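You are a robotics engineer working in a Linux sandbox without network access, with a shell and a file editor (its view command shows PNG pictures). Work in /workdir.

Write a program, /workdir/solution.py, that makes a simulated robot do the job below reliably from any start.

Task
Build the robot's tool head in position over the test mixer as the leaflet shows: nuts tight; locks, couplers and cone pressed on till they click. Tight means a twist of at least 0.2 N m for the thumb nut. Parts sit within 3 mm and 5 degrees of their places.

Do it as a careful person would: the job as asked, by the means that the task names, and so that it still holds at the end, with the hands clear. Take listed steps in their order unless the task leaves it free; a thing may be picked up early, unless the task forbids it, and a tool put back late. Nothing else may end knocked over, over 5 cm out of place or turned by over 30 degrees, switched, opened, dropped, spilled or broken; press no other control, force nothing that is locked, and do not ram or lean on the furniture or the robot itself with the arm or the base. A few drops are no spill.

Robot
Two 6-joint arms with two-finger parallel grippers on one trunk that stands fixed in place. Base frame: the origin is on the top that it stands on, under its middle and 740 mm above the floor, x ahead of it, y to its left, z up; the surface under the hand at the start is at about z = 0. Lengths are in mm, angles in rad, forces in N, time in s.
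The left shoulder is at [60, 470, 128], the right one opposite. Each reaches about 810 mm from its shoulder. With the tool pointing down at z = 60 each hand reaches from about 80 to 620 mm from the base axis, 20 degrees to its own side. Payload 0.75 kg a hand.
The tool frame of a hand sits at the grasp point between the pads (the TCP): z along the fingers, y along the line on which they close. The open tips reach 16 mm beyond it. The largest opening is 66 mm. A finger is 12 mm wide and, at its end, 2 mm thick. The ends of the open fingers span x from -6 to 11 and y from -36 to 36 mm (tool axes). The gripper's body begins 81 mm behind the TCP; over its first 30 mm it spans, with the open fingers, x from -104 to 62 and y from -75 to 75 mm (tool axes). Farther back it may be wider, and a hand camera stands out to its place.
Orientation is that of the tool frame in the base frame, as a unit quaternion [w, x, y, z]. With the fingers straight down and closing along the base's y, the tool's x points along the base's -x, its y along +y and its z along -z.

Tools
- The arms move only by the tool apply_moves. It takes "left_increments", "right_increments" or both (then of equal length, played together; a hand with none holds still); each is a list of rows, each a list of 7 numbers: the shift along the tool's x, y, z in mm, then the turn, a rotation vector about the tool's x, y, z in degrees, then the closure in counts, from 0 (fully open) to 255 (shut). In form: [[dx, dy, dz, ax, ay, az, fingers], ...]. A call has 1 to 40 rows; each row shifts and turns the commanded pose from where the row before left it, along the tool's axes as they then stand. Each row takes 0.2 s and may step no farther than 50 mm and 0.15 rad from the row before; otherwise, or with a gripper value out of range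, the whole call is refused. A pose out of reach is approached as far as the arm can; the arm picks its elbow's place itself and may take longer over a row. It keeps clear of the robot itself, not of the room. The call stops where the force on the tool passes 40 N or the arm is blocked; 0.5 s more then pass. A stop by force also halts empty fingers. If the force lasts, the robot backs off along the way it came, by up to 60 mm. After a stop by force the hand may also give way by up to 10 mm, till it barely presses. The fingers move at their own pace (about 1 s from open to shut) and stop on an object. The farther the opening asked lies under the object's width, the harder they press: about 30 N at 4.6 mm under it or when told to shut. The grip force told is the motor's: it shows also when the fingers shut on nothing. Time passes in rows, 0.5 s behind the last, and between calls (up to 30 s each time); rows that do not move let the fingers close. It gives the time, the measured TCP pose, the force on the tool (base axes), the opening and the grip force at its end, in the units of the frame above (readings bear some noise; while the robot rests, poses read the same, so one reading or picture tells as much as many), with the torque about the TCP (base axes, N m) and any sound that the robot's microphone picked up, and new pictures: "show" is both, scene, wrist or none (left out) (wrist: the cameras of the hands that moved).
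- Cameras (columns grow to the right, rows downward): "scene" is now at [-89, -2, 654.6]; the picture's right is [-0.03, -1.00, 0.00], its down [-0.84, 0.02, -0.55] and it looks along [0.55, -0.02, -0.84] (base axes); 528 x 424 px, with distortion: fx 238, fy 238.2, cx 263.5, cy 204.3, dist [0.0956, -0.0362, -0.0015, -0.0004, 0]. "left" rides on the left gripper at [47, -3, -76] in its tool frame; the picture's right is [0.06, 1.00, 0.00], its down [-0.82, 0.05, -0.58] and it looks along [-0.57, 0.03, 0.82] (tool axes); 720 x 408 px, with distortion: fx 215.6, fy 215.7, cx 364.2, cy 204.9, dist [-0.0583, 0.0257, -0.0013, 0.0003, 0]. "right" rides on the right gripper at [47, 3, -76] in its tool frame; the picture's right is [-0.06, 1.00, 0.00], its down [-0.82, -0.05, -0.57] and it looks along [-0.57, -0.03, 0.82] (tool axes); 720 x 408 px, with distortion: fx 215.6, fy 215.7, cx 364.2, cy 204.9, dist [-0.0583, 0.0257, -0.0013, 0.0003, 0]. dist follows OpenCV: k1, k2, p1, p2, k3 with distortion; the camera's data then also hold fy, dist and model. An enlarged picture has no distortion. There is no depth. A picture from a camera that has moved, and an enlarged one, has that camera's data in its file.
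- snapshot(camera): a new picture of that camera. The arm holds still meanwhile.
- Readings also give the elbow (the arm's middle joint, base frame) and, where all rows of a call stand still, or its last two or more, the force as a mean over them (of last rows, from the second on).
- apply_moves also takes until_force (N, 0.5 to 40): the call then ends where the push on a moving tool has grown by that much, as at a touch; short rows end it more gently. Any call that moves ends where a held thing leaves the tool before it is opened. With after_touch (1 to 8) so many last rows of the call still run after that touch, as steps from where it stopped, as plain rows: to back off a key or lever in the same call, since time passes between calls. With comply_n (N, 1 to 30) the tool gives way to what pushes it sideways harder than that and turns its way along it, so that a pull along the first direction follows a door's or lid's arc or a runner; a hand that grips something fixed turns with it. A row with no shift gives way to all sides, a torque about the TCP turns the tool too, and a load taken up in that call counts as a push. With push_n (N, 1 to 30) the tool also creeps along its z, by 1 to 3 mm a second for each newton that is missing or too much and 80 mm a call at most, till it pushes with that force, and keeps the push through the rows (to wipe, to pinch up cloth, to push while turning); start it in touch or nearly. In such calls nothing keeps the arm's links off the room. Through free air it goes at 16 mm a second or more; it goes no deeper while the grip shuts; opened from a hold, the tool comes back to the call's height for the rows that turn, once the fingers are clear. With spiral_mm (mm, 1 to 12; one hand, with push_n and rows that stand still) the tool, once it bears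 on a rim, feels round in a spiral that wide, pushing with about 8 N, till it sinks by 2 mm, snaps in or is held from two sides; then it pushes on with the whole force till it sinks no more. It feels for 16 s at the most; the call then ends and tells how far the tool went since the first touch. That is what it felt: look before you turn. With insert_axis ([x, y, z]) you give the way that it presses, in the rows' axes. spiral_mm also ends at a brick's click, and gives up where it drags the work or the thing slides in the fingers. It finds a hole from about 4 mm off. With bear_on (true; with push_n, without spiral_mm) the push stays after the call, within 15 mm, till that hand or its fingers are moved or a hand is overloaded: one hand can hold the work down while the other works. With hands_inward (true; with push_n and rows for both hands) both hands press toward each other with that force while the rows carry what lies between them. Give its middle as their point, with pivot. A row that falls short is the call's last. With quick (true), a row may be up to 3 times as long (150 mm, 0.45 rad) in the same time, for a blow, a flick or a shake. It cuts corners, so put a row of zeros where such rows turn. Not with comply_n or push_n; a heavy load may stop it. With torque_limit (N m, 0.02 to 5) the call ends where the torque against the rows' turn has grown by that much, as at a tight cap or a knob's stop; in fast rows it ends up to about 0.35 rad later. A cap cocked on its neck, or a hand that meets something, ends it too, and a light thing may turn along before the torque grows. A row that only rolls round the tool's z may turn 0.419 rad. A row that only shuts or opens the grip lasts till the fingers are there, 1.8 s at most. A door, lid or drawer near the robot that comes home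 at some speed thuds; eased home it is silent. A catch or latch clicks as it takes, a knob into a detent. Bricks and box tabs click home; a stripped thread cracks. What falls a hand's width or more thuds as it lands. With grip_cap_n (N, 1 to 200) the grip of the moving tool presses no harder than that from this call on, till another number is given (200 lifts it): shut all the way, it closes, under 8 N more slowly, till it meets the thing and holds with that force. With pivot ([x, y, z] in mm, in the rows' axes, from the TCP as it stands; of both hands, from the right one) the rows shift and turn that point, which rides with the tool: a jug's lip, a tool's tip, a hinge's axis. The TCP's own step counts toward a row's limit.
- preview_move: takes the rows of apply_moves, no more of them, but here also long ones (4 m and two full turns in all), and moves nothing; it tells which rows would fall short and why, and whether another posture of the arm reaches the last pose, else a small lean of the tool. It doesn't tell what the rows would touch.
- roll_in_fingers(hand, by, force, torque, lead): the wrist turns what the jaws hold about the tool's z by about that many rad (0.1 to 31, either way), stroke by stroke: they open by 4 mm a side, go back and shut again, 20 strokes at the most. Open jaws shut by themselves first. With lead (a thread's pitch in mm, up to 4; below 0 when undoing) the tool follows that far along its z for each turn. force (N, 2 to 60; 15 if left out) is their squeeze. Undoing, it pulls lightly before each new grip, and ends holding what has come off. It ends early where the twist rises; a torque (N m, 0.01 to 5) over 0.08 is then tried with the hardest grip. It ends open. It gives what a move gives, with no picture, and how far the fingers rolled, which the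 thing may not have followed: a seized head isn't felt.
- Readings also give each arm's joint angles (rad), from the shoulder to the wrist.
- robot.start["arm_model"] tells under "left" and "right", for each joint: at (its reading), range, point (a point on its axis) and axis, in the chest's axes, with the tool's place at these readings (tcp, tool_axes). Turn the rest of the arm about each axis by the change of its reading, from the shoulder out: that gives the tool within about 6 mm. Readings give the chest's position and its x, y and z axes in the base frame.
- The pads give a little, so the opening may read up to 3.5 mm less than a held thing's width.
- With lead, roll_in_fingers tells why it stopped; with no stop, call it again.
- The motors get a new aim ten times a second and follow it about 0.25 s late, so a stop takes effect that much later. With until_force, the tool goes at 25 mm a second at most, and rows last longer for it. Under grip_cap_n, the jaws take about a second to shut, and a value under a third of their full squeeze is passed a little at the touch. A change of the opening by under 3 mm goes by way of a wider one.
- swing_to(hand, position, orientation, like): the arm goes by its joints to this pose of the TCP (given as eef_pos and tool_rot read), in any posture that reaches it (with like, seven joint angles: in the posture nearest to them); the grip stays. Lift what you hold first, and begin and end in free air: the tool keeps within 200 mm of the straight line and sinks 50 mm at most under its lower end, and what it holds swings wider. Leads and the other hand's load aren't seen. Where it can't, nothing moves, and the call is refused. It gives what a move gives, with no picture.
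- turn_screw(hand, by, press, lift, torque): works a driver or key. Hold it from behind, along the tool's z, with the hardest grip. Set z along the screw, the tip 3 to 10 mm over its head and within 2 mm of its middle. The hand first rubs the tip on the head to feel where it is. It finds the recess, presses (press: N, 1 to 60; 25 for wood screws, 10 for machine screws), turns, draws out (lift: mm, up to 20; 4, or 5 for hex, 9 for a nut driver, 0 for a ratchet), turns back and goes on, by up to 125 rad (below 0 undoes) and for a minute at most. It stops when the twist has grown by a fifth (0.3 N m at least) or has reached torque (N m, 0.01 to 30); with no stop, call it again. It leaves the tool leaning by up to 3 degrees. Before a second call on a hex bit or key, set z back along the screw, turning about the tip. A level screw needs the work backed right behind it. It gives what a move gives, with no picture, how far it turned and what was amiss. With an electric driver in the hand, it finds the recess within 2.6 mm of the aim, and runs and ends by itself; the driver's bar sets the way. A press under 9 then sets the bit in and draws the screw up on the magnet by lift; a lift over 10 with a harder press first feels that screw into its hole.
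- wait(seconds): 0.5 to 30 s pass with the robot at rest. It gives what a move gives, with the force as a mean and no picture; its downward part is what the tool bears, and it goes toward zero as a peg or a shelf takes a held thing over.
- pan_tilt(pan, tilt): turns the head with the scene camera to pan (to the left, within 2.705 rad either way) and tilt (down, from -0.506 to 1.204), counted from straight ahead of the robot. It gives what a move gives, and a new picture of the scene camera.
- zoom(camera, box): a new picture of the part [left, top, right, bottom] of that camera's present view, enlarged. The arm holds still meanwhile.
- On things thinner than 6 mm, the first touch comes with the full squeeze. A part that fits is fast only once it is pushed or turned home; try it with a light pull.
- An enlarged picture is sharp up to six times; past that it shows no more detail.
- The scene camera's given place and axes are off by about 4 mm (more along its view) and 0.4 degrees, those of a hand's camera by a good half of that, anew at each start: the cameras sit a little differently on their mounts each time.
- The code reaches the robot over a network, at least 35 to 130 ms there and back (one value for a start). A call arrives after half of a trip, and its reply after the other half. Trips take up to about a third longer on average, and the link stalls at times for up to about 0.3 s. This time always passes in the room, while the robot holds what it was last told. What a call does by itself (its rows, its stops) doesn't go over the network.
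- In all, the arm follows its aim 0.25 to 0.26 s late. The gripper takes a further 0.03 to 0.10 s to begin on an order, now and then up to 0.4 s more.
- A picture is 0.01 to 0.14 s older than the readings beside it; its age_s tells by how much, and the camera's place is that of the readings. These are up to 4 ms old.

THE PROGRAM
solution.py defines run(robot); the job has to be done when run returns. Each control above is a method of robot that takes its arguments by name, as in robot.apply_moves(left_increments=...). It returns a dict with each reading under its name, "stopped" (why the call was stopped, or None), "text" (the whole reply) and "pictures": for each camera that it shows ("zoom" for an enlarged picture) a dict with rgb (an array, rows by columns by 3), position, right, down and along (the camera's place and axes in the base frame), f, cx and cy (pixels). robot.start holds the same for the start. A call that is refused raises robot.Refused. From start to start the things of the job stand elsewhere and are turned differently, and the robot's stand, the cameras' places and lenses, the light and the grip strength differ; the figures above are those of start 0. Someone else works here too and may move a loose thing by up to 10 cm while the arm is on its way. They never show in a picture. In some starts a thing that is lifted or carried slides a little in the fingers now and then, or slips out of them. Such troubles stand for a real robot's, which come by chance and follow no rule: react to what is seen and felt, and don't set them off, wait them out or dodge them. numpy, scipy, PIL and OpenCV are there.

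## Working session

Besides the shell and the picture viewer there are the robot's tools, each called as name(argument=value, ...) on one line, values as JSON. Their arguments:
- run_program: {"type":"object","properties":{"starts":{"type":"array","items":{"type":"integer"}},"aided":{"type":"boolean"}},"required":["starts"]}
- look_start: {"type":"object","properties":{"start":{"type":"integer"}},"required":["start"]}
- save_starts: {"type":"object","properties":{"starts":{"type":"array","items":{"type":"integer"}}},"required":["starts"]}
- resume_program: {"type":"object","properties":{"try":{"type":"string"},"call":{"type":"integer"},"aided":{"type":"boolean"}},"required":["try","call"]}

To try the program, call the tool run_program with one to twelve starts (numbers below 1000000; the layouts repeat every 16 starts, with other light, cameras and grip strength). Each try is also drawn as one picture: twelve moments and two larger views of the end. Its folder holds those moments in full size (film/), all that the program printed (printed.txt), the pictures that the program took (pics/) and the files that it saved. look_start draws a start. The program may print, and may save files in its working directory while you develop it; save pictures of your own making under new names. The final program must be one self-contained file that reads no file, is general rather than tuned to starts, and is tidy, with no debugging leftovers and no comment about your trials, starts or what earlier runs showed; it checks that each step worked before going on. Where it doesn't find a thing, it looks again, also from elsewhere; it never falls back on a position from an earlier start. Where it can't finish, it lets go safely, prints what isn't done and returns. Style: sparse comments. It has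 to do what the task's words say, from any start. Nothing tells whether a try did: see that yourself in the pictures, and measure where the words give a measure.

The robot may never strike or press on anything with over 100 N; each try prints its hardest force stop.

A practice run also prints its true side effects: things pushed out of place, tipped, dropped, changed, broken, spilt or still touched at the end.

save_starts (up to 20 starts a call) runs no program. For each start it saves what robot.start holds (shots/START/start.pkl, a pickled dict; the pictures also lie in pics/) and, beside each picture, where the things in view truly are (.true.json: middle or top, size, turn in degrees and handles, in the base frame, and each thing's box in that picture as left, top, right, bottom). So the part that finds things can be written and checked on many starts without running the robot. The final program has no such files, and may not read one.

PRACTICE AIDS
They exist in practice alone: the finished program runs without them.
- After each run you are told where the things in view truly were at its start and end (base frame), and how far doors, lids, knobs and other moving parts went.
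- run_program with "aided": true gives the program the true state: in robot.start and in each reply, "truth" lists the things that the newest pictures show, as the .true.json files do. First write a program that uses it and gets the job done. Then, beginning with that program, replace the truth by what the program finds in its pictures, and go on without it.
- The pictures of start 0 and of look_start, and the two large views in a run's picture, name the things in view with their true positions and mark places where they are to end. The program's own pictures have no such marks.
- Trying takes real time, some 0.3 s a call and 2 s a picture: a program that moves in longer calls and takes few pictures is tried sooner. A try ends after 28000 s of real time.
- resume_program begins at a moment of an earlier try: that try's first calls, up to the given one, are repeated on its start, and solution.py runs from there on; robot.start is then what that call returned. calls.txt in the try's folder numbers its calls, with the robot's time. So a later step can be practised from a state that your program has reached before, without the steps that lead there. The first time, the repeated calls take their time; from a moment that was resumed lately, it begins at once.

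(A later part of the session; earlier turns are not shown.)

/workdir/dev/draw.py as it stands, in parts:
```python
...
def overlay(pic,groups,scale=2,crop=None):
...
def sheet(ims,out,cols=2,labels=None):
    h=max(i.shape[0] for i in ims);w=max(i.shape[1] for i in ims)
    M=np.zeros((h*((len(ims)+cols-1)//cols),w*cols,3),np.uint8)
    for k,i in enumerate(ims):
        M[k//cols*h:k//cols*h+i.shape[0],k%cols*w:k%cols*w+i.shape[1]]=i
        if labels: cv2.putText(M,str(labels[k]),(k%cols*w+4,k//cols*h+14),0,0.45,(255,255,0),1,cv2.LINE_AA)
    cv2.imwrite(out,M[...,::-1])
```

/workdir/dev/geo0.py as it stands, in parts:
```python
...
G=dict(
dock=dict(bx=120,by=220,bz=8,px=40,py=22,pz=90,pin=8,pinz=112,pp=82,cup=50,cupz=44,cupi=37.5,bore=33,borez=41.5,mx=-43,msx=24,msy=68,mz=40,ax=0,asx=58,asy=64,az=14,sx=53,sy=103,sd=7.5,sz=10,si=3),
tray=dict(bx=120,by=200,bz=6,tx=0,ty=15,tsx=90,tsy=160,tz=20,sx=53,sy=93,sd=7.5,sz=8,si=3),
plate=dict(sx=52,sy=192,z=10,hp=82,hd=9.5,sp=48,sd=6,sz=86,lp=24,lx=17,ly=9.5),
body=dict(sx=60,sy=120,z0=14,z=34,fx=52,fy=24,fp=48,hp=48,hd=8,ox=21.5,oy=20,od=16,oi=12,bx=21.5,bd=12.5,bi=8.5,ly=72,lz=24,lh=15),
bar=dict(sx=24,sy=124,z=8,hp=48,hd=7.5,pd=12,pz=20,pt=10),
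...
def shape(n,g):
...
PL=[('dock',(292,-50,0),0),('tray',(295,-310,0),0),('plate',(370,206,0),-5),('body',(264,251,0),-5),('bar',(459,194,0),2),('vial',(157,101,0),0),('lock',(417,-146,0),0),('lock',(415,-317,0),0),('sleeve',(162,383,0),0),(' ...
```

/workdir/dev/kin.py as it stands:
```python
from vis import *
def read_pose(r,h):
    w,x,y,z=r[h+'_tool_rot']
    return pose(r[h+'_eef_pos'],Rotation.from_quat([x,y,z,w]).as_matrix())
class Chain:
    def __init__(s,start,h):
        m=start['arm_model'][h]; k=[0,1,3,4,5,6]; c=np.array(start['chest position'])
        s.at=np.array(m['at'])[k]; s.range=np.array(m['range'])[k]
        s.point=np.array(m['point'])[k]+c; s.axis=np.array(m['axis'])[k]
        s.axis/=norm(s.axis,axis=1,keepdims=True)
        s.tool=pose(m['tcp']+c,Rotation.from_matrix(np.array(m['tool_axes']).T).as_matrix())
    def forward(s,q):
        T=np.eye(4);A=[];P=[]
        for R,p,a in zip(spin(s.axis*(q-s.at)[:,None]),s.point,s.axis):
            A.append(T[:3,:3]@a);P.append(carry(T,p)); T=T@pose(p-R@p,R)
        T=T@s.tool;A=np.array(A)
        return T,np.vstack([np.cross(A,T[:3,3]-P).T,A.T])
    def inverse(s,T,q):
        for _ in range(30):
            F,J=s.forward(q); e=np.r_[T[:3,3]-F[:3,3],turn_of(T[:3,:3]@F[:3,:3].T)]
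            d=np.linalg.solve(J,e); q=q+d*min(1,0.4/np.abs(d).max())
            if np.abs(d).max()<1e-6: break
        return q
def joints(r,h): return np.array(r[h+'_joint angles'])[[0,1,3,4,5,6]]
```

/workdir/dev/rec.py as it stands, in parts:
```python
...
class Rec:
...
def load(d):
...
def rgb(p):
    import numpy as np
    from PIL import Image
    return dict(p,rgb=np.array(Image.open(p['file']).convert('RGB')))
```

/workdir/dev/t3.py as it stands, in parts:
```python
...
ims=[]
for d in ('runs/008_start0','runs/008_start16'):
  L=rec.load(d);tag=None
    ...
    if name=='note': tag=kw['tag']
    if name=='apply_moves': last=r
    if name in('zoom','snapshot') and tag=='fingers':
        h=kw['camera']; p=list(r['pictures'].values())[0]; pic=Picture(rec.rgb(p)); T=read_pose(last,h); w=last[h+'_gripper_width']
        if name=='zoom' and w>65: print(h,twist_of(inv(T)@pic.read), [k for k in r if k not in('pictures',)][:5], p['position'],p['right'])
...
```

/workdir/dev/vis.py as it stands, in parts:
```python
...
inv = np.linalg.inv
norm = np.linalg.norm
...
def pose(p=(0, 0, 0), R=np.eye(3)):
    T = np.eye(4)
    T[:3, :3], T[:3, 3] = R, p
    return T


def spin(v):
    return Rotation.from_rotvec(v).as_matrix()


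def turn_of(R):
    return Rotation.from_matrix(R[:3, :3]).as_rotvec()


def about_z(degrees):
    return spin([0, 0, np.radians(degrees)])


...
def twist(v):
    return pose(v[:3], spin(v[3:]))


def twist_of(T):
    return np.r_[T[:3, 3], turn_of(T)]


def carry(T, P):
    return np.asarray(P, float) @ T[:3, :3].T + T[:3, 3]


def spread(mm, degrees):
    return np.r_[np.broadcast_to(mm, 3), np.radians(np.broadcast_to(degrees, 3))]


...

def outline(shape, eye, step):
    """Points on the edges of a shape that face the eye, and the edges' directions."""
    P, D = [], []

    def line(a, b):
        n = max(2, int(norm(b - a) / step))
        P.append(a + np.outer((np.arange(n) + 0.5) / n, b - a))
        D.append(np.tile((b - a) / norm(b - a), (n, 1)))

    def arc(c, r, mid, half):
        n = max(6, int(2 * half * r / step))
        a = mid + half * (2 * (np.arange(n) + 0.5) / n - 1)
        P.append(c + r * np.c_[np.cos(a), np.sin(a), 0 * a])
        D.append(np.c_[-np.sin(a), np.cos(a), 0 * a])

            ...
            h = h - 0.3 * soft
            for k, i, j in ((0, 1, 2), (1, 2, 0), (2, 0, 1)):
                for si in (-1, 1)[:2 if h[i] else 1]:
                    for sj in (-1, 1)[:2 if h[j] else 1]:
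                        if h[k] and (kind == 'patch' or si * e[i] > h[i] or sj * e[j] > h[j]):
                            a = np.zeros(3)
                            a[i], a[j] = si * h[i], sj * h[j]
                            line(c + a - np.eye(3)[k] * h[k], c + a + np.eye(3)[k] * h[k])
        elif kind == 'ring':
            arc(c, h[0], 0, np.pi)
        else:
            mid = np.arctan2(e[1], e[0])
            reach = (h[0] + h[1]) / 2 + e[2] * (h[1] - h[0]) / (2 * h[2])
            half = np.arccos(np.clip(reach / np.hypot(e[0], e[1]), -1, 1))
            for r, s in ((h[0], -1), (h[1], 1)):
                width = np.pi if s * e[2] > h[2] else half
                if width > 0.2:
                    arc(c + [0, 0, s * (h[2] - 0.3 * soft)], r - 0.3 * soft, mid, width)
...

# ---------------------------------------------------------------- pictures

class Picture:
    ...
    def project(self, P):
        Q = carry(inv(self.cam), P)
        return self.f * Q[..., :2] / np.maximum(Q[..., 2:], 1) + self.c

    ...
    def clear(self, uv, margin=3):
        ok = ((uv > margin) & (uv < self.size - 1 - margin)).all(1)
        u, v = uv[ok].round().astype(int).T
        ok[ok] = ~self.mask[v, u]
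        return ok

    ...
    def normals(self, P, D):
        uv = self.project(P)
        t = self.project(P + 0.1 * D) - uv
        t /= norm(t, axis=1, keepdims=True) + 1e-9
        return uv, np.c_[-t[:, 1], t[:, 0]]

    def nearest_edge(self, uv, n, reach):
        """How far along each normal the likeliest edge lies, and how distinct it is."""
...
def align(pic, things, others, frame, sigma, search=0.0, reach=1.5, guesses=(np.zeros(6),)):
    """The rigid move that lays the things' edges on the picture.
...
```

View /workdir/dev/m.png

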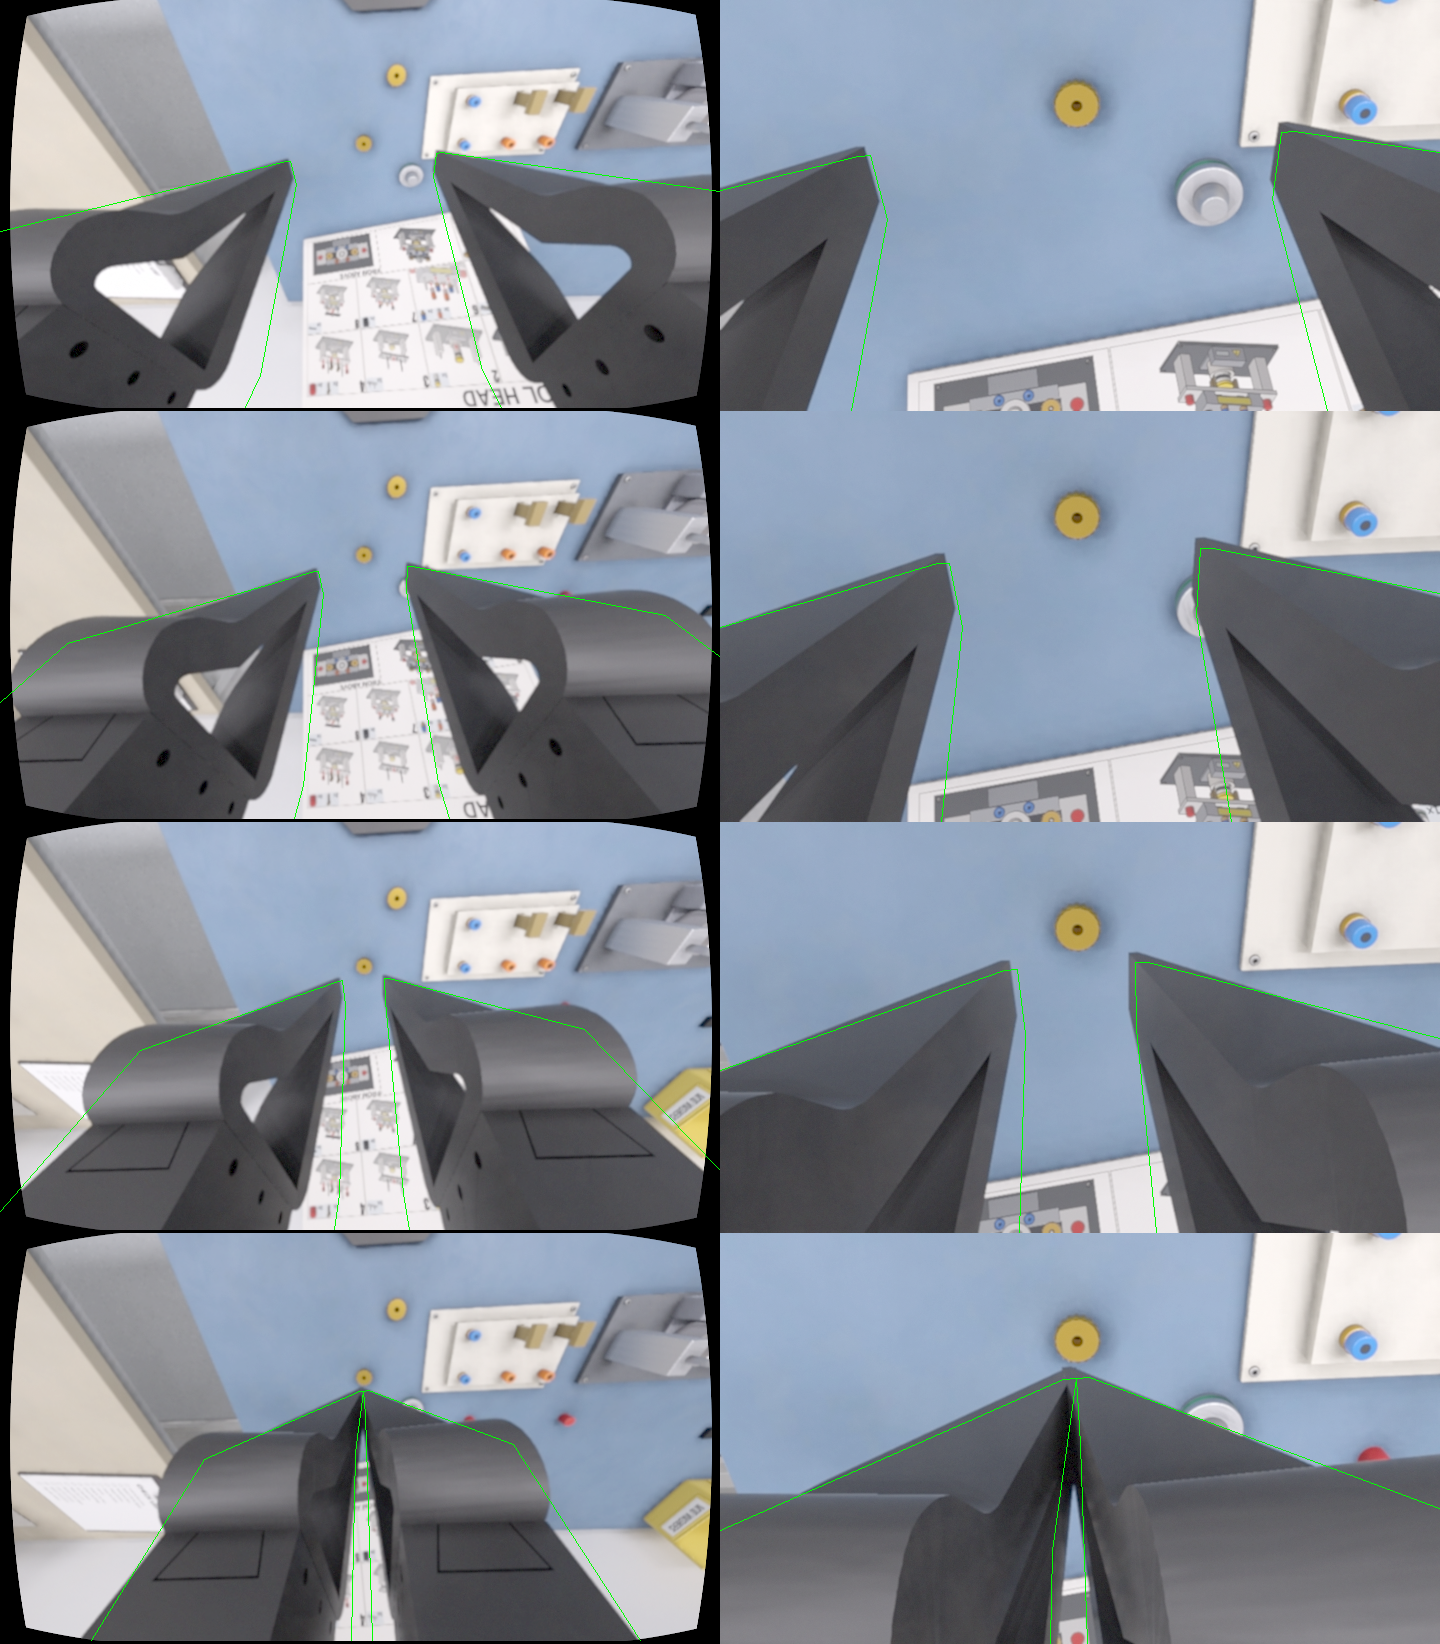

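```bash
cd /workdir; python3 - <<'EOF'
import re
s=open('dev/vis.py').read()
s=s.replace('''def outline(shape''','''def wire(a, b):
    return 'wire', (np.array(a) + b) / 2, (np.array(b) - a) / 2, 0.0


def outline(shape''')
s=s.replace('''        elif kind == 'ring':
            arc(''','''        elif kind == 'wire':
            line(c - h, c + h)
        elif kind == 'ring':
            arc(''')
open('dev/vis.py','w').write(s)
EOF
cat > dev/t4.py <<'EOF'
import sys; sys.path.insert(0,'dev')
import rec,draw
from kin import *
from scipy.optimize import least_squares
np.set_printoptions(linewidth=200,suppress=True,precision=2)
def wires(w,g):
    xf,xb,t,ox,oy,ix,iy,y0=g; out=[]
    for s in(-1,1):
        A=np.array([xf,s*(w+y0),16]);A2=np.array([xf,s*(w+y0+t),16]);B=np.array([xb,s*(w+y0),16])
        out+=[(A,B),(A2,A2+[ox,s*oy,-30]),(B,B+[ix,s*iy,-30]),(A,A2)]
    return out
views=[]
for d in ('runs/008_start0','runs/008_start16'):
  L=rec.load(d);tag=None
  for name,kw,r in L:
    if name=='note': tag=kw['tag']
    if name=='apply_moves': last=r
    if name in('zoom',) and tag=='fingers':
        h=kw['camera']; p=list(r['pictures'].values())[0]; pic=Picture(rec.rgb(p)); T=read_pose(last,h); w=last[h+'_gripper_width']
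        pic.cam=inv(T)@pic.read; pic.cam[:3,3]=[47,3 if h=='right' else -3,-76]
        if w>10: views.append((pic,w/2,(d,h)))
groups=sorted({v[2] for v in views})
x=np.r_[9,-3,2,9,9,-11,3,0,np.zeros(3*len(groups))]
def pts(x,w,g):
    P=np.vstack([a+np.outer(np.linspace(.12,.88,14 if norm(b-a)>5 else 3),b-a) for a,b in wires(w,x[:8])]); D=np.vstack([np.tile((b-a)/norm(b-a),(14 if norm(b-a)>5 else 3,1)) for a,b in wires(w,x[:8])])
    k=8+3*groups.index(g); return P-x[k:k+3],D
for px in (10,8,6,4,3,2,2):
    obs=[]
    for pic,w,g in views:
        uv,n=pic.normals(*pts(x,w,g)); off,st=pic.nearest_edge(uv,n,px); obs.append((uv+off[:,None]*n,n,st*pic.clear(uv)))
    def f(x): return np.r_[np.concatenate([((pic.project(pts(x,w,g)[0])-o[0])*o[1]).sum(1)*o[2] for (pic,w,g),o in zip(views,obs)]),x[8:]*0.3]
    r=least_squares(f,x,loss='cauchy',f_scale=px/3); x=r.x
print(x[:8],np.std(r.fun)); print(groups,x[8:].reshape(-1,3))
ims=[]
for pic,w,g in views[::3]:
    k=8+3*groups.index(g)
    ims.append(draw.overlay(pic,[([([wire(a,b) for a,b in wires(w,x[:8])],pose(-x[k:k+3]))],[])],1))
draw.sheet(ims,'dev/m.png',2)
EOF
python3 dev/t4.py
```

```text
[ 10.22   0.27   1.63   5.68  13.73 -10.77   2.97  -0.12] 0.5208182844242472
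[('runs/008_start0', 'left'), ('runs/008_start0', 'right'), ('runs/008_start16', 'left'), ('runs/008_start16', 'right')] [[ 0.18  0.43  4.54]
 [-0.16  0.65  0.32]
 [ 0.92 -1.55  2.84]
 [-0.97  0.77  1.99]]
```

View /workdir/dev/m.png

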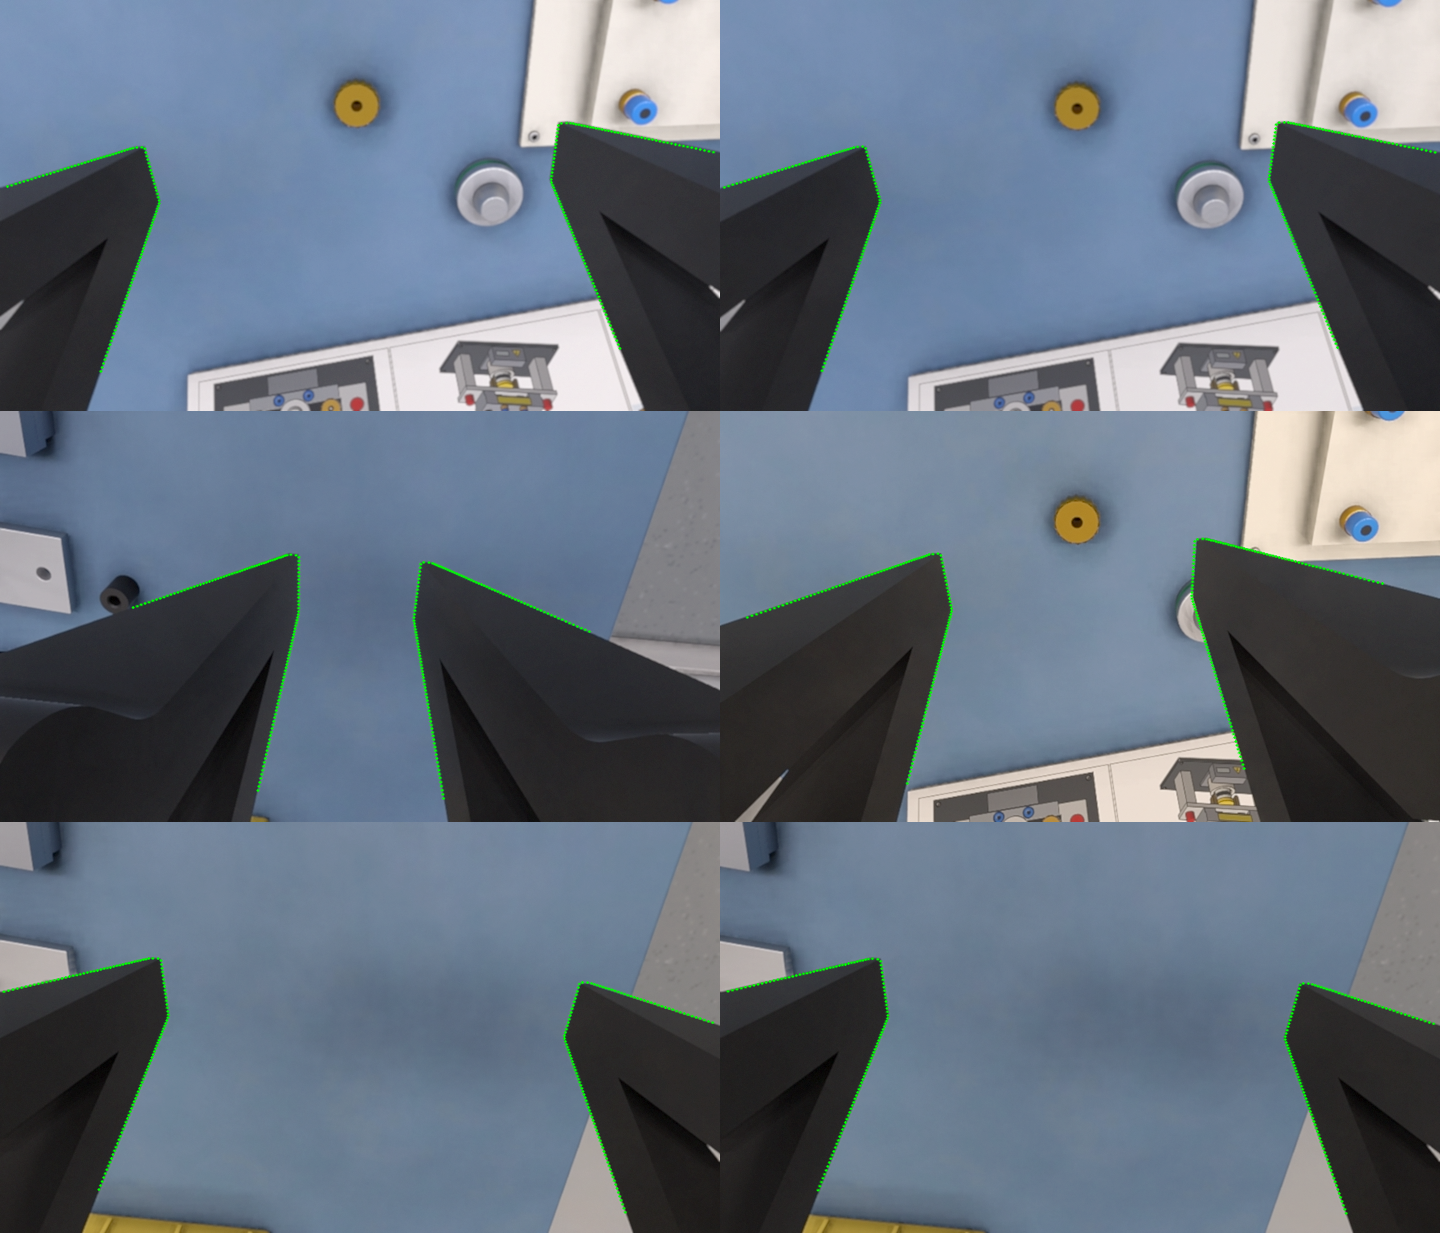

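```bash
cd /workdir; cat > dev/geo1.py <<'EOF'
from geo0 import *
G['dock'].update(bx=120,by=220,bz=9.5,px=40,py=22,pz=93.3,pin=8,pinz=116,pp=82,cup=50.4,cupz=48,cupi=37.2,mx=-43.6,msx=25.4,msy=68.4,mz=42.7,ax=0,asx=62,asy=64.5,az=15,sx=53,sy=103,sd=7,sz=12,si=2.5)
G['tray'].update(bx=120.4,by=200.4,bz=5.8,tz=19.7,sd=7,sz=7.8,si=2.6)
G['plate'].update(hd=8.7,sd=5.9,lp=23.5,lx=16.8,ly=9)
G['body'].update(z0=14,hd=7,ox=21.8,oi=12.2,bx=21.1,bd=12,bi=8.1,ly=70,lz=23.3,lh=16)
G['bar'].update(z=8,hd=7.1,pt=9.5)
G['vial'].update(d=31,cz=53,b0=36,b1=44)
G['nut'].update(d=25.5,z0=3.5)
G['cone'].update(d=38,z1=16,c0=21,c1=15,z=32,b0=6,b1=10)
G['finger'].update(hy=14,hz=46,bx=15.6,by=7.7)
G['sensor'].update(z0=14,hd=7.2,sd=11.5)
G['coupler'].update(z0=8.2,z1=15.6,d=13.8,hd=5.2)
PL[0]=('dock',(290,-50,0),0);PL[2]=('plate',(369.9,205.5,0),-5.1);PL[3]=('body',(263.5,251.3,0),-4.9);PL[4]=('bar',(459.3,193.8,0),2.3)
def finger_mask(pic,tool,w):
    V=[(-1,-1,17),(11.5,-1,17),(-1,3,17),(11.5,3,17),(17,15,-14),(-24,5,-50),(30,3,-45),(30,27,-45),(-22,5,-70),(30,27,-70)]
    m=np.zeros(pic.mask.shape,np.uint8)
    for s in(-1,1):
        uv=pic.project(carry(tool,[(x,s*(w/2+y),z) for x,y,z in V])); cv2.fillConvexPoly(m,cv2.convexHull(uv.astype(np.int32)),1)
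    pic.mask=cv2.dilate(m,np.ones((9,9)))>0
EOF
cat > dev/t5.py <<'EOF'
import sys,pickle; sys.path.insert(0,'dev')
import rec,draw
from kin import *
from geo1 import *
np.set_printoptions(linewidth=200,suppress=True,precision=2)
things=[(shape(n,G[n]),pose(p,about_z(y))) for n,p,y in PL]
out=[];ims=[];lab=[]
for d in ('runs/009_start0','runs/009_start16'):
  L=rec.load(d);tag=None;st=L[0][2]
  for name,kw,r in L:
    if name=='note': tag=kw['tag']
    if name=='apply_moves': last=r
    if name=='zoom' and tag=='view':
        h=kw['camera']; p=r['pictures']['zoom']; pic=Picture(rec.rgb(p)); T=read_pose(last,h)
        finger_mask(pic,T,66)
        f=align(pic,things,[],pic.cam,spread(6,3),search=30,reach=2.5,guesses=[np.r_[0,0,0,0,0,a] for a in (0,-.04,.04)])
        pic.cam=inv(f.move)@pic.cam
        f=align(pic,things,[],pic.cam,spread(6,3),reach=1); pic.cam=inv(f.move)@pic.cam
        out.append(dict(d=d,h=h,read=pic.read,cam=pic.cam,T=T,q=joints(last,h),file=p['file'],score=f.score,cov=f.cov,r=last,p=p))
        if d.endswith('t0'): print(h,round(f.score,2),f.count,pic.cam[:3,3]-pic.read[:3,3],np.degrees(turn_of(pic.cam@inv(pic.read))),np.sqrt(np.diag(f.cov))*[1,1,1,57,57,57])
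pickle.dump(out,open('dev/views9.pkl','wb'))
EOF
python3 dev/t5.py
```

```text
right 0.78 595 [-0.12  4.09 -1.95] [-0.86 -0.78  0.77] [1.36 1.19 0.85 0.27 0.26 0.22]
right 0.77 597 [-0.17  4.12 -1.93] [-0.86 -0.78  0.76] [1.37 1.2  0.85 0.27 0.26 0.22]
right 0.77 607 [-0.58  4.35 -1.75] [-0.84 -0.84  0.74] [1.45 1.23 0.87 0.28 0.28 0.22]
right 0.77 612 [-0.51  4.22 -1.71] [-0.87 -0.82  0.75] [1.47 1.24 0.89 0.28 0.28 0.23]
right 0.77 623 [-0.64  4.57 -1.94] [-0.9  -0.83  0.71] [1.51 1.23 0.91 0.28 0.29 0.22]
right 0.77 618 [-0.53  4.44 -1.76] [-0.87 -0.85  0.72] [1.47 1.23 0.9  0.28 0.28 0.22]
right 0.74 942 [ 0.86  2.26 -3.77] [-0.96 -1.19  0.88] [0.8  0.7  0.47 0.21 0.18 0.12]
right 0.73 932 [ 0.71  2.39 -4.13] [-0.97 -1.19  0.9 ] [0.79 0.68 0.46 0.2  0.19 0.12]
right 0.74 935 [ 0.69  2.42 -4.  ] [-0.97 -1.19  0.87] [0.8  0.72 0.47 0.21 0.18 0.12]
right 0.75 995 [ 0.72  2.42 -3.92] [-0.99 -1.2   0.87] [0.83 0.71 0.48 0.21 0.18 0.12]
right 0.74 1000 [ 0.87  2.56 -3.8 ] [-0.97 -1.21  0.86] [0.81 0.7  0.48 0.2  0.18 0.12]
right 0.75 988 [ 0.63  2.62 -3.74] [-0.95 -1.22  0.81] [0.84 0.73 0.5  0.21 0.18 0.13]
right 0.81 584 [-2.28  3.53 -2.86] [-0.6  -1.1   0.66] [1.45 1.74 1.   0.41 0.32 0.19]
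right 0.82 587 [-2.32  4.3  -2.76] [-0.75 -1.1   0.63] [1.4  1.75 0.96 0.41 0.31 0.19]
right 0.83 578 [-2.44  4.21 -2.71] [-0.78 -1.07  0.65] [1.35 1.67 0.91 0.39 0.3  0.2 ]
right 0.82 575 [-2.12  4.12 -3.01] [-0.75 -1.1   0.66] [1.36 1.64 0.94 0.39 0.3  0.2 ]
right 0.82 579 [-2.26  4.21 -2.94] [-0.74 -1.05  0.6 ] [1.33 1.59 0.92 0.38 0.29 0.2 ]
right 0.82 577 [-2.01  4.6  -2.9 ] [-0.8  -1.03  0.62] [1.31 1.58 0.91 0.38 0.29 0.2 ]
right 0.74 867 [ 0.46  4.02 -2.75] [-1.2  -1.12  0.87] [0.99 1.07 0.75 0.31 0.22 0.17]
right 0.79 537 [-1.52  3.57 -2.68] [-0.69 -1.02  0.76] [1.02 1.26 0.9  0.38 0.28 0.18]
right 0.75 750 [-1.68  2.23 -1.92] [-0.65 -0.91  0.89] [0.94 1.35 0.76 0.26 0.18 0.23]
right 0.78 748 [-0.19  4.63 -3.03] [-0.96 -1.04  0.75] [1.3  1.2  0.81 0.28 0.27 0.18]
right 0.72 699 [-0.51  2.65 -3.08] [-0.69 -1.28  1.  ] [1.06 1.36 0.64 0.32 0.23 0.17]
right 0.76 1018 [ 1.13  1.17 -3.12] [-0.86 -1.1   1.04] [1.16 1.2  0.71 0.34 0.26 0.17]
right 0.77 621 [-0.39  3.44 -1.04] [-0.91 -0.85  0.87] [0.92 0.89 0.7  0.24 0.22 0.22]
right 0.76 744 [ 0.5   2.44 -0.61] [-0.8  -0.64  0.92] [1.32 1.25 0.88 0.36 0.26 0.19]
right 0.81 704 [-1.    1.76  0.01] [-0.64 -0.54  0.96] [1.47 1.22 0.68 0.26 0.24 0.31]
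right 0.86 691 [-1.94  2.49  0.09] [-0.89 -0.43  1.04] [1.36 1.66 0.88 0.46 0.32 0.21]
right 0.83 607 [-1.24  1.97 -0.36] [-0.74 -0.76  0.87] [1.18 0.96 0.57 0.24 0.2  0.26]
left 0.8 869 [ 2.16 -0.55 -4.66] [-1.22  2.83  1.12] [0.87 1.14 0.58 0.23 0.16 0.24]
left 0.83 877 [ 1.96 -0.51 -5.34] [-1.23  2.77  1.11] [0.9  1.1  0.58 0.23 0.16 0.24]
left 0.82 878 [ 1.98 -0.5  -5.25] [-1.23  2.76  1.11] [0.9  1.1  0.58 0.23 0.16 0.24]
left 0.83 892 [ 2.11 -0.49 -4.76] [-1.19  2.84  1.14] [0.95 1.09 0.55 0.23 0.17 0.24]
left 0.79 818 [ 2.2  -0.65 -4.84] [-1.17  2.93  1.26] [0.75 1.   0.54 0.22 0.15 0.24]
left 0.8 815 [ 2.01 -0.83 -5.  ] [-1.16  2.84  1.26] [0.76 0.98 0.52 0.22 0.15 0.24]
left 0.75 563 [ 4.06  2.89 -6.4 ] [-0.04  2.65  1.29] [0.66 0.98 0.66 0.22 0.13 0.12]
left 0.48 572 [-0.91  1.62  1.06] [-0.24  2.64  1.61] [0.92 1.67 1.09 0.32 0.19 0.18]
left 0.74 487 [ 4.12  3.07 -6.71] [-0.04  2.64  1.36] [0.56 0.94 0.69 0.19 0.12 0.12]
left 0.66 474 [ 1.88  2.79 -2.63] [-0.33  2.62  1.25] [0.65 1.2  1.04 0.2  0.15 0.15]
left 0.68 432 [ 2.79  3.2  -3.3 ] [-0.2   2.69  1.27] [0.62 1.2  1.09 0.18 0.15 0.17]
left 0.51 487 [-0.12  3.52 -0.74] [-0.61  2.42  0.97] [0.66 1.17 1.24 0.22 0.18 0.19]
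left 0.82 639 [ 2.3   0.96 -5.13] [-1.1   3.08  0.47] [1.   0.95 0.67 0.24 0.22 0.27]
left 0.81 642 [ 2.39  0.94 -5.16] [-1.11  3.08  0.51] [0.97 0.95 0.66 0.24 0.21 0.26]
left 0.8 635 [ 2.3   0.86 -5.15] [-1.09  3.08  0.57] [0.94 0.95 0.65 0.24 0.21 0.26]
left 0.81 651 [ 2.45  0.92 -5.32] [-1.13  3.09  0.56] [0.96 0.94 0.64 0.23 0.21 0.27]
left 0.82 602 [ 2.4   1.04 -5.39] [-1.17  3.09  0.45] [0.92 0.99 0.65 0.24 0.2  0.26]
left 0.82 600 [ 2.43  1.27 -5.33] [-1.17  3.11  0.45] [0.93 0.97 0.64 0.24 0.2  0.26]
left 0.77 675 [ 2.72  1.26 -4.37] [-1.02  2.75  0.66] [0.76 0.96 0.57 0.26 0.19 0.17]
left 0.82 798 [ 3.29 -0.33 -4.58] [-1.05  2.94  0.44] [0.89 1.06 0.72 0.2  0.15 0.24]
left 0.78 694 [ 1.85  0.15 -5.72] [-1.44  3.17  0.79] [0.78 0.79 0.44 0.22 0.19 0.24]
left 0.8 739 [ 3.68  0.13 -5.39] [-0.8   2.9   0.91] [0.92 1.1  0.59 0.24 0.19 0.21]
left 0.81 869 [ 1.89 -0.61 -5.02] [-1.2   2.83  1.02] [0.93 1.15 0.59 0.24 0.17 0.23]
left 0.52 584 [ 2.26 -0.37 -3.75] [0.53 2.24 0.43] [0.77 1.27 0.68 0.28 0.15 0.15]
left 0.73 614 [ 1.48 -0.2  -3.45] [-1.1   3.09  1.32] [0.83 1.09 0.72 0.29 0.19 0.27]
left 0.78 755 [ 0.8  -1.21 -3.88] [-1.69  2.01  2.01] [0.99 1.33 0.56 0.32 0.19 0.14]
left 0.8 706 [-0.18 -2.92 -2.16] [-2.77  1.84  1.65] [0.86 1.1  0.62 0.28 0.16 0.15]
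left 0.8 553 [-1.26 -2.89 -3.18] [-2.74  2.33  1.67] [1.01 0.95 0.44 0.23 0.22 0.18]
left 0.81 661 [ 0.28 -2.22 -3.57] [-2.03  1.95  2.11] [0.67 0.97 0.41 0.25 0.15 0.14]
```

```bash
cd /workdir; cat > dev/t6.py <<'EOF'
import sys,pickle; sys.path.insert(0,'dev')
import rec
from kin import *
from scipy.optimize import least_squares
np.set_printoptions(linewidth=200,suppress=True,precision=2)
V=pickle.load(open('dev/views9.pkl','rb'))
for d in ('runs/009_start0','runs/009_start16'):
  st=rec.load(d)[0][2]
  for h in ('right','left'):
    ch=Chain(st,h); vs=[v for v in V if v['d']==d and v['h']==h and v['score']>0.7]
    mount=np.mean([twist_of(inv(v['T'])@v['read']) for v in vs],0); print(d,h,'given mount',mount[:3],np.std([twist_of(inv(v['T'])@v['read']) for v in vs],0)*[1,1,1,57,57,57])
    def model(x,v):
        F,J=ch.forward(v['q'])
        Jm=J[2]+np.cross(J[3:].T,-90*F[:3,2])[:,2]
        dq=x[:6]*0.01+x[6:12]*Jm*1e-4
        return pose(J[:3]@dq)@pose(v['T'][:3,3],spin(J[3:]@dq)@v['T'][:3,:3])@inv(v['T'])@v['read']@twist(x[12:18]*[1,1,1,.002,.002,.002])
    def res(x,v): return twist_of(inv(v['cam'])@model(x,v))
    for use in (0,1):
        def f(x): return np.r_[np.concatenate([np.linalg.cholesky(inv(v['cov']+np.diag(spread(.2,.05)**2))).T@res(x,v) for v in vs]),x[:6]/3,x[6:12]*(1 if use else 1000),x[12:]/2]
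        r=least_squares(f,np.zeros(18)); x=r.x
        E=np.array([twist_of(inv(v['cam']@inv(v['read'])@v['T'])@model(x,v)@inv(v['read'])@v['T']) for v in vs])
        print('  off deg',x[:6]*.573,'flex',x[6:12],'cam',twist(mount)[:3,:3]@x[12:15],x[15:]*.115,'\n     resid at tcp',E.std(0)*[1,1,1,57,57,57],np.abs(E).max(0)*[1,1,1,57,57,57])
EOF
python3 dev/t6.py
```

```text
runs/009_start0 right given mount [ 47.3    2.79 -75.92] [0.17 0.2  0.17 0.06 0.06 0.03]
  off deg [ 0.32  0.59 -0.3  -0.96  0.19 -0.45] flex [ 0. -0. -0.  0. -0. -0.] cam [-1.58  1.87 -0.2 ] [-0.32 -0.16 -0.14] 
     resid at tcp [0.59 0.44 0.45 0.16 0.23 0.06] [1.39 1.38 0.81 0.4  0.42 0.21]
  off deg [ 0.35  0.05 -0.57 -1.    0.02 -0.43] flex [-0.   -0.16 -0.28  0.4   0.03  0.  ] cam [-1.81  1.85 -0.34] [-0.23 -0.15 -0.13] 
     resid at tcp [0.5  0.34 0.39 0.11 0.21 0.07] [1.23 0.81 0.88 0.33 0.32 0.19]
runs/009_start0 left given mount [ 48.4   -2.66 -76.36] [0.48 0.75 0.37 0.05 0.06 0.04]
  off deg [-1.16  0.5  -0.58  3.26  0.93 -0.36] flex [ 0. -0. -0.  0. -0. -0.] cam [0.17 0.25 3.76] [-0.57  0.07  0.07] 
     resid at tcp [0.4  0.31 0.43 0.14 0.17 0.08] [0.76 0.8  1.   0.37 0.38 0.29]
  off deg [-1.16 -0.2  -1.09  3.3   0.6  -0.38] flex [-0.   -0.16 -0.51  0.68  0.86 -0.  ] cam [-0.24  0.39  3.72] [-0.3   0.1   0.07] 
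     resid at tcp [0.29 0.14 0.42 0.06 0.12 0.07] [0.72 0.28 1.06 0.12 0.32 0.28]
runs/009_start16 right given mount [ 47.19   2.78 -75.94] [0.18 0.19 0.16 0.07 0.04 0.04]
  off deg [ 0.32  0.54 -0.32 -0.95  0.18 -0.62] flex [-0. -0. -0.  0. -0.  0.] cam [-2.04  2.03  2.04] [-0.37 -0.22 -0.19] 
     resid at tcp [0.53 0.42 0.4  0.13 0.24 0.05] [0.92 1.01 1.08 0.34 0.4  0.13]
  off deg [ 0.35  0.   -0.6  -1.01 -0.04 -0.6 ] flex [-0.   -0.17 -0.3   0.52  0.28 -0.  ] cam [-2.28  1.99  1.64] [-0.28 -0.2  -0.18] 
     resid at tcp [0.42 0.37 0.34 0.1  0.21 0.06] [0.77 0.97 0.82 0.37 0.41 0.18]
runs/009_start16 left given mount [ 48.35  -2.59 -76.38] [0.64 1.07 0.37 0.06 0.06 0.04]
  off deg [-1.16  0.44 -0.43  3.15  0.79 -0.26] flex [-0. -0. -0.  0. -0. -0.] cam [ 0.13 -1.91  1.76] [-0.18  0.15  0.15] 
     resid at tcp [0.33 0.29 0.47 0.12 0.14 0.07] [0.82 0.82 1.13 0.36 0.29 0.15]
  off deg [-1.15 -0.04 -1.31  3.2   0.58 -0.24] flex [-0.   -0.13 -0.64  0.68  1.06 -0.  ] cam [ 0.01 -1.83  1.36] [0.03 0.19 0.16] 
     resid at tcp [0.28 0.22 0.5  0.06 0.11 0.05] [0.63 0.59 0.94 0.2  0.26 0.12]
```

```bash
cd /workdir; cat > dev/arm0.py <<'EOF'
from kin import *
DOWN=np.diag([-1.,1,-1])
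def tool(yaw,lean): return about_z(yaw)@spin([0,-np.radians(lean),0])@DOWN
def between(A,B,t): return pose(A[:3,3]+t*(B[:3,3]-A[:3,3]),A[:3,:3]@spin(t*turn_of(inv(A)@B)))
class Arm:
    def __init__(s,robot,side):
        s.robot,s.side=robot,side; s.chain=Chain(robot.start,side); s.grip=0
        s.hi=np.array([3,-2.5,-1,2,4,3.5])*1e-3; s.lo=np.array([-2,-33,-17,-3,-2.5,-1])*1e-3
        s.note(robot.start); s.cmd=s.read
    def note(s,r):
        s.read=read_pose(r,s.side); s.q=s.chain.inverse(s.read,joints(r,s.side)); s.r=r
    def swing(s,T):
        x,y,z,w=Rotation.from_matrix(T[:3,:3]).as_quat()
        s.note(s.robot.swing_to(hand=s.side,position=list(T[:3,3]),orientation=[w,x,y,z])); s.cmd=T
    def send(s,poses,hold,**kw):
        rows=[]
        for T in poses:
            e=twist_of(inv(s.cmd)@T); rows.append([*e[:3],*np.degrees(e[3:]),s.grip]); s.cmd=T
        s.note(s.robot.apply_moves(**{s.side+'_increments':rows+[[0]*6+[s.grip]]*hold},**kw))
    def go(s,T,step=25,hold=1,k=15,gain=0.7):
        n=int(max(norm(T[:3,3]-s.read[:3,3])/step,norm(turn_of(inv(s.read)@T))/0.1))+1
        q=s.q; lead=s.chain.inverse(s.cmd,q)-q; out=[]
        for i in range(1,n+1):
            q2=s.chain.inverse(between(s.read,T,i/n),q); dq=q2-q; q=q2
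            lead=np.clip(lead+k*dq,s.lo,s.hi); out.append(s.chain.forward(q+lead)[0])
        s.send(out,hold)
        seen=q+lead-s.q
        s.hi=np.where((lead>=s.hi)|(seen>s.hi),s.hi+gain*(seen-s.hi),s.hi)
        s.lo=np.where((lead<=s.lo)|(seen<s.lo),s.lo+gain*(seen-s.lo),s.lo)
        s.lo=np.minimum(s.lo,s.hi-0.001)
        return s.read[:3,3]-T[:3,3],np.degrees(turn_of(s.read@inv(T)))
EOF
cat > solution.py <<'EOF'
import numpy as np, os, sys, time
sys.path.insert(0,'/workdir/dev')
from rec import Rec
from arm0 import *
np.set_printoptions(linewidth=200,suppress=True,precision=1)
def run(robot):
    t0=time.time()
    robot=Rec(robot); rng=np.random.default_rng(1)
    L,R=Arm(robot,'left'),Arm(robot,'right')
    L.swing(pose([250,500,280],DOWN)); R.swing(pose([250,-300,280],DOWN))
    T=pose([290,-80,190],tool(90,0)); R.go(T)
    # plain monotonic steps
    q=R.chain.inverse(R.cmd,R.q); q0=R.q
    for sg in (1,-1):
        for i in range(16):
            q=q+sg*np.array([1,1.5,1.5,2,2,2])*1e-3*(1 if sg>0 else 1.5)
            R.send([R.chain.forward(q)[0]],1); print('step',sg,(q-R.q)*1e3,(R.q-q0)*1e3,R.read[:3,3],R.r['right_wrist_force'])
    for arm,base in ((R,pose([290,-80,190],tool(90,0))),(L,pose([290,-80,200],tool(-90,30)))):
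        arm.go(pose([0,0,20])@base)
        for trial in range(3):
            T=pose(np.r_[rng.normal(0,3,2),0])@base
            for it in range(6):
                e,a=arm.go(T); print(arm.side,trial,it,e,a,arm.hi*1e3,arm.lo*1e3)
            for it in range(6):
                e,a=arm.go(pose([0,0,-3*(it+1)])@T); print('   down',e,a,arm.hi*1e3,arm.lo*1e3)
        arm.go(pose([250,500 if arm is L else -500,280],DOWN))
    print('time',time.time()-t0)
EOF
```

```text
(no output)
```

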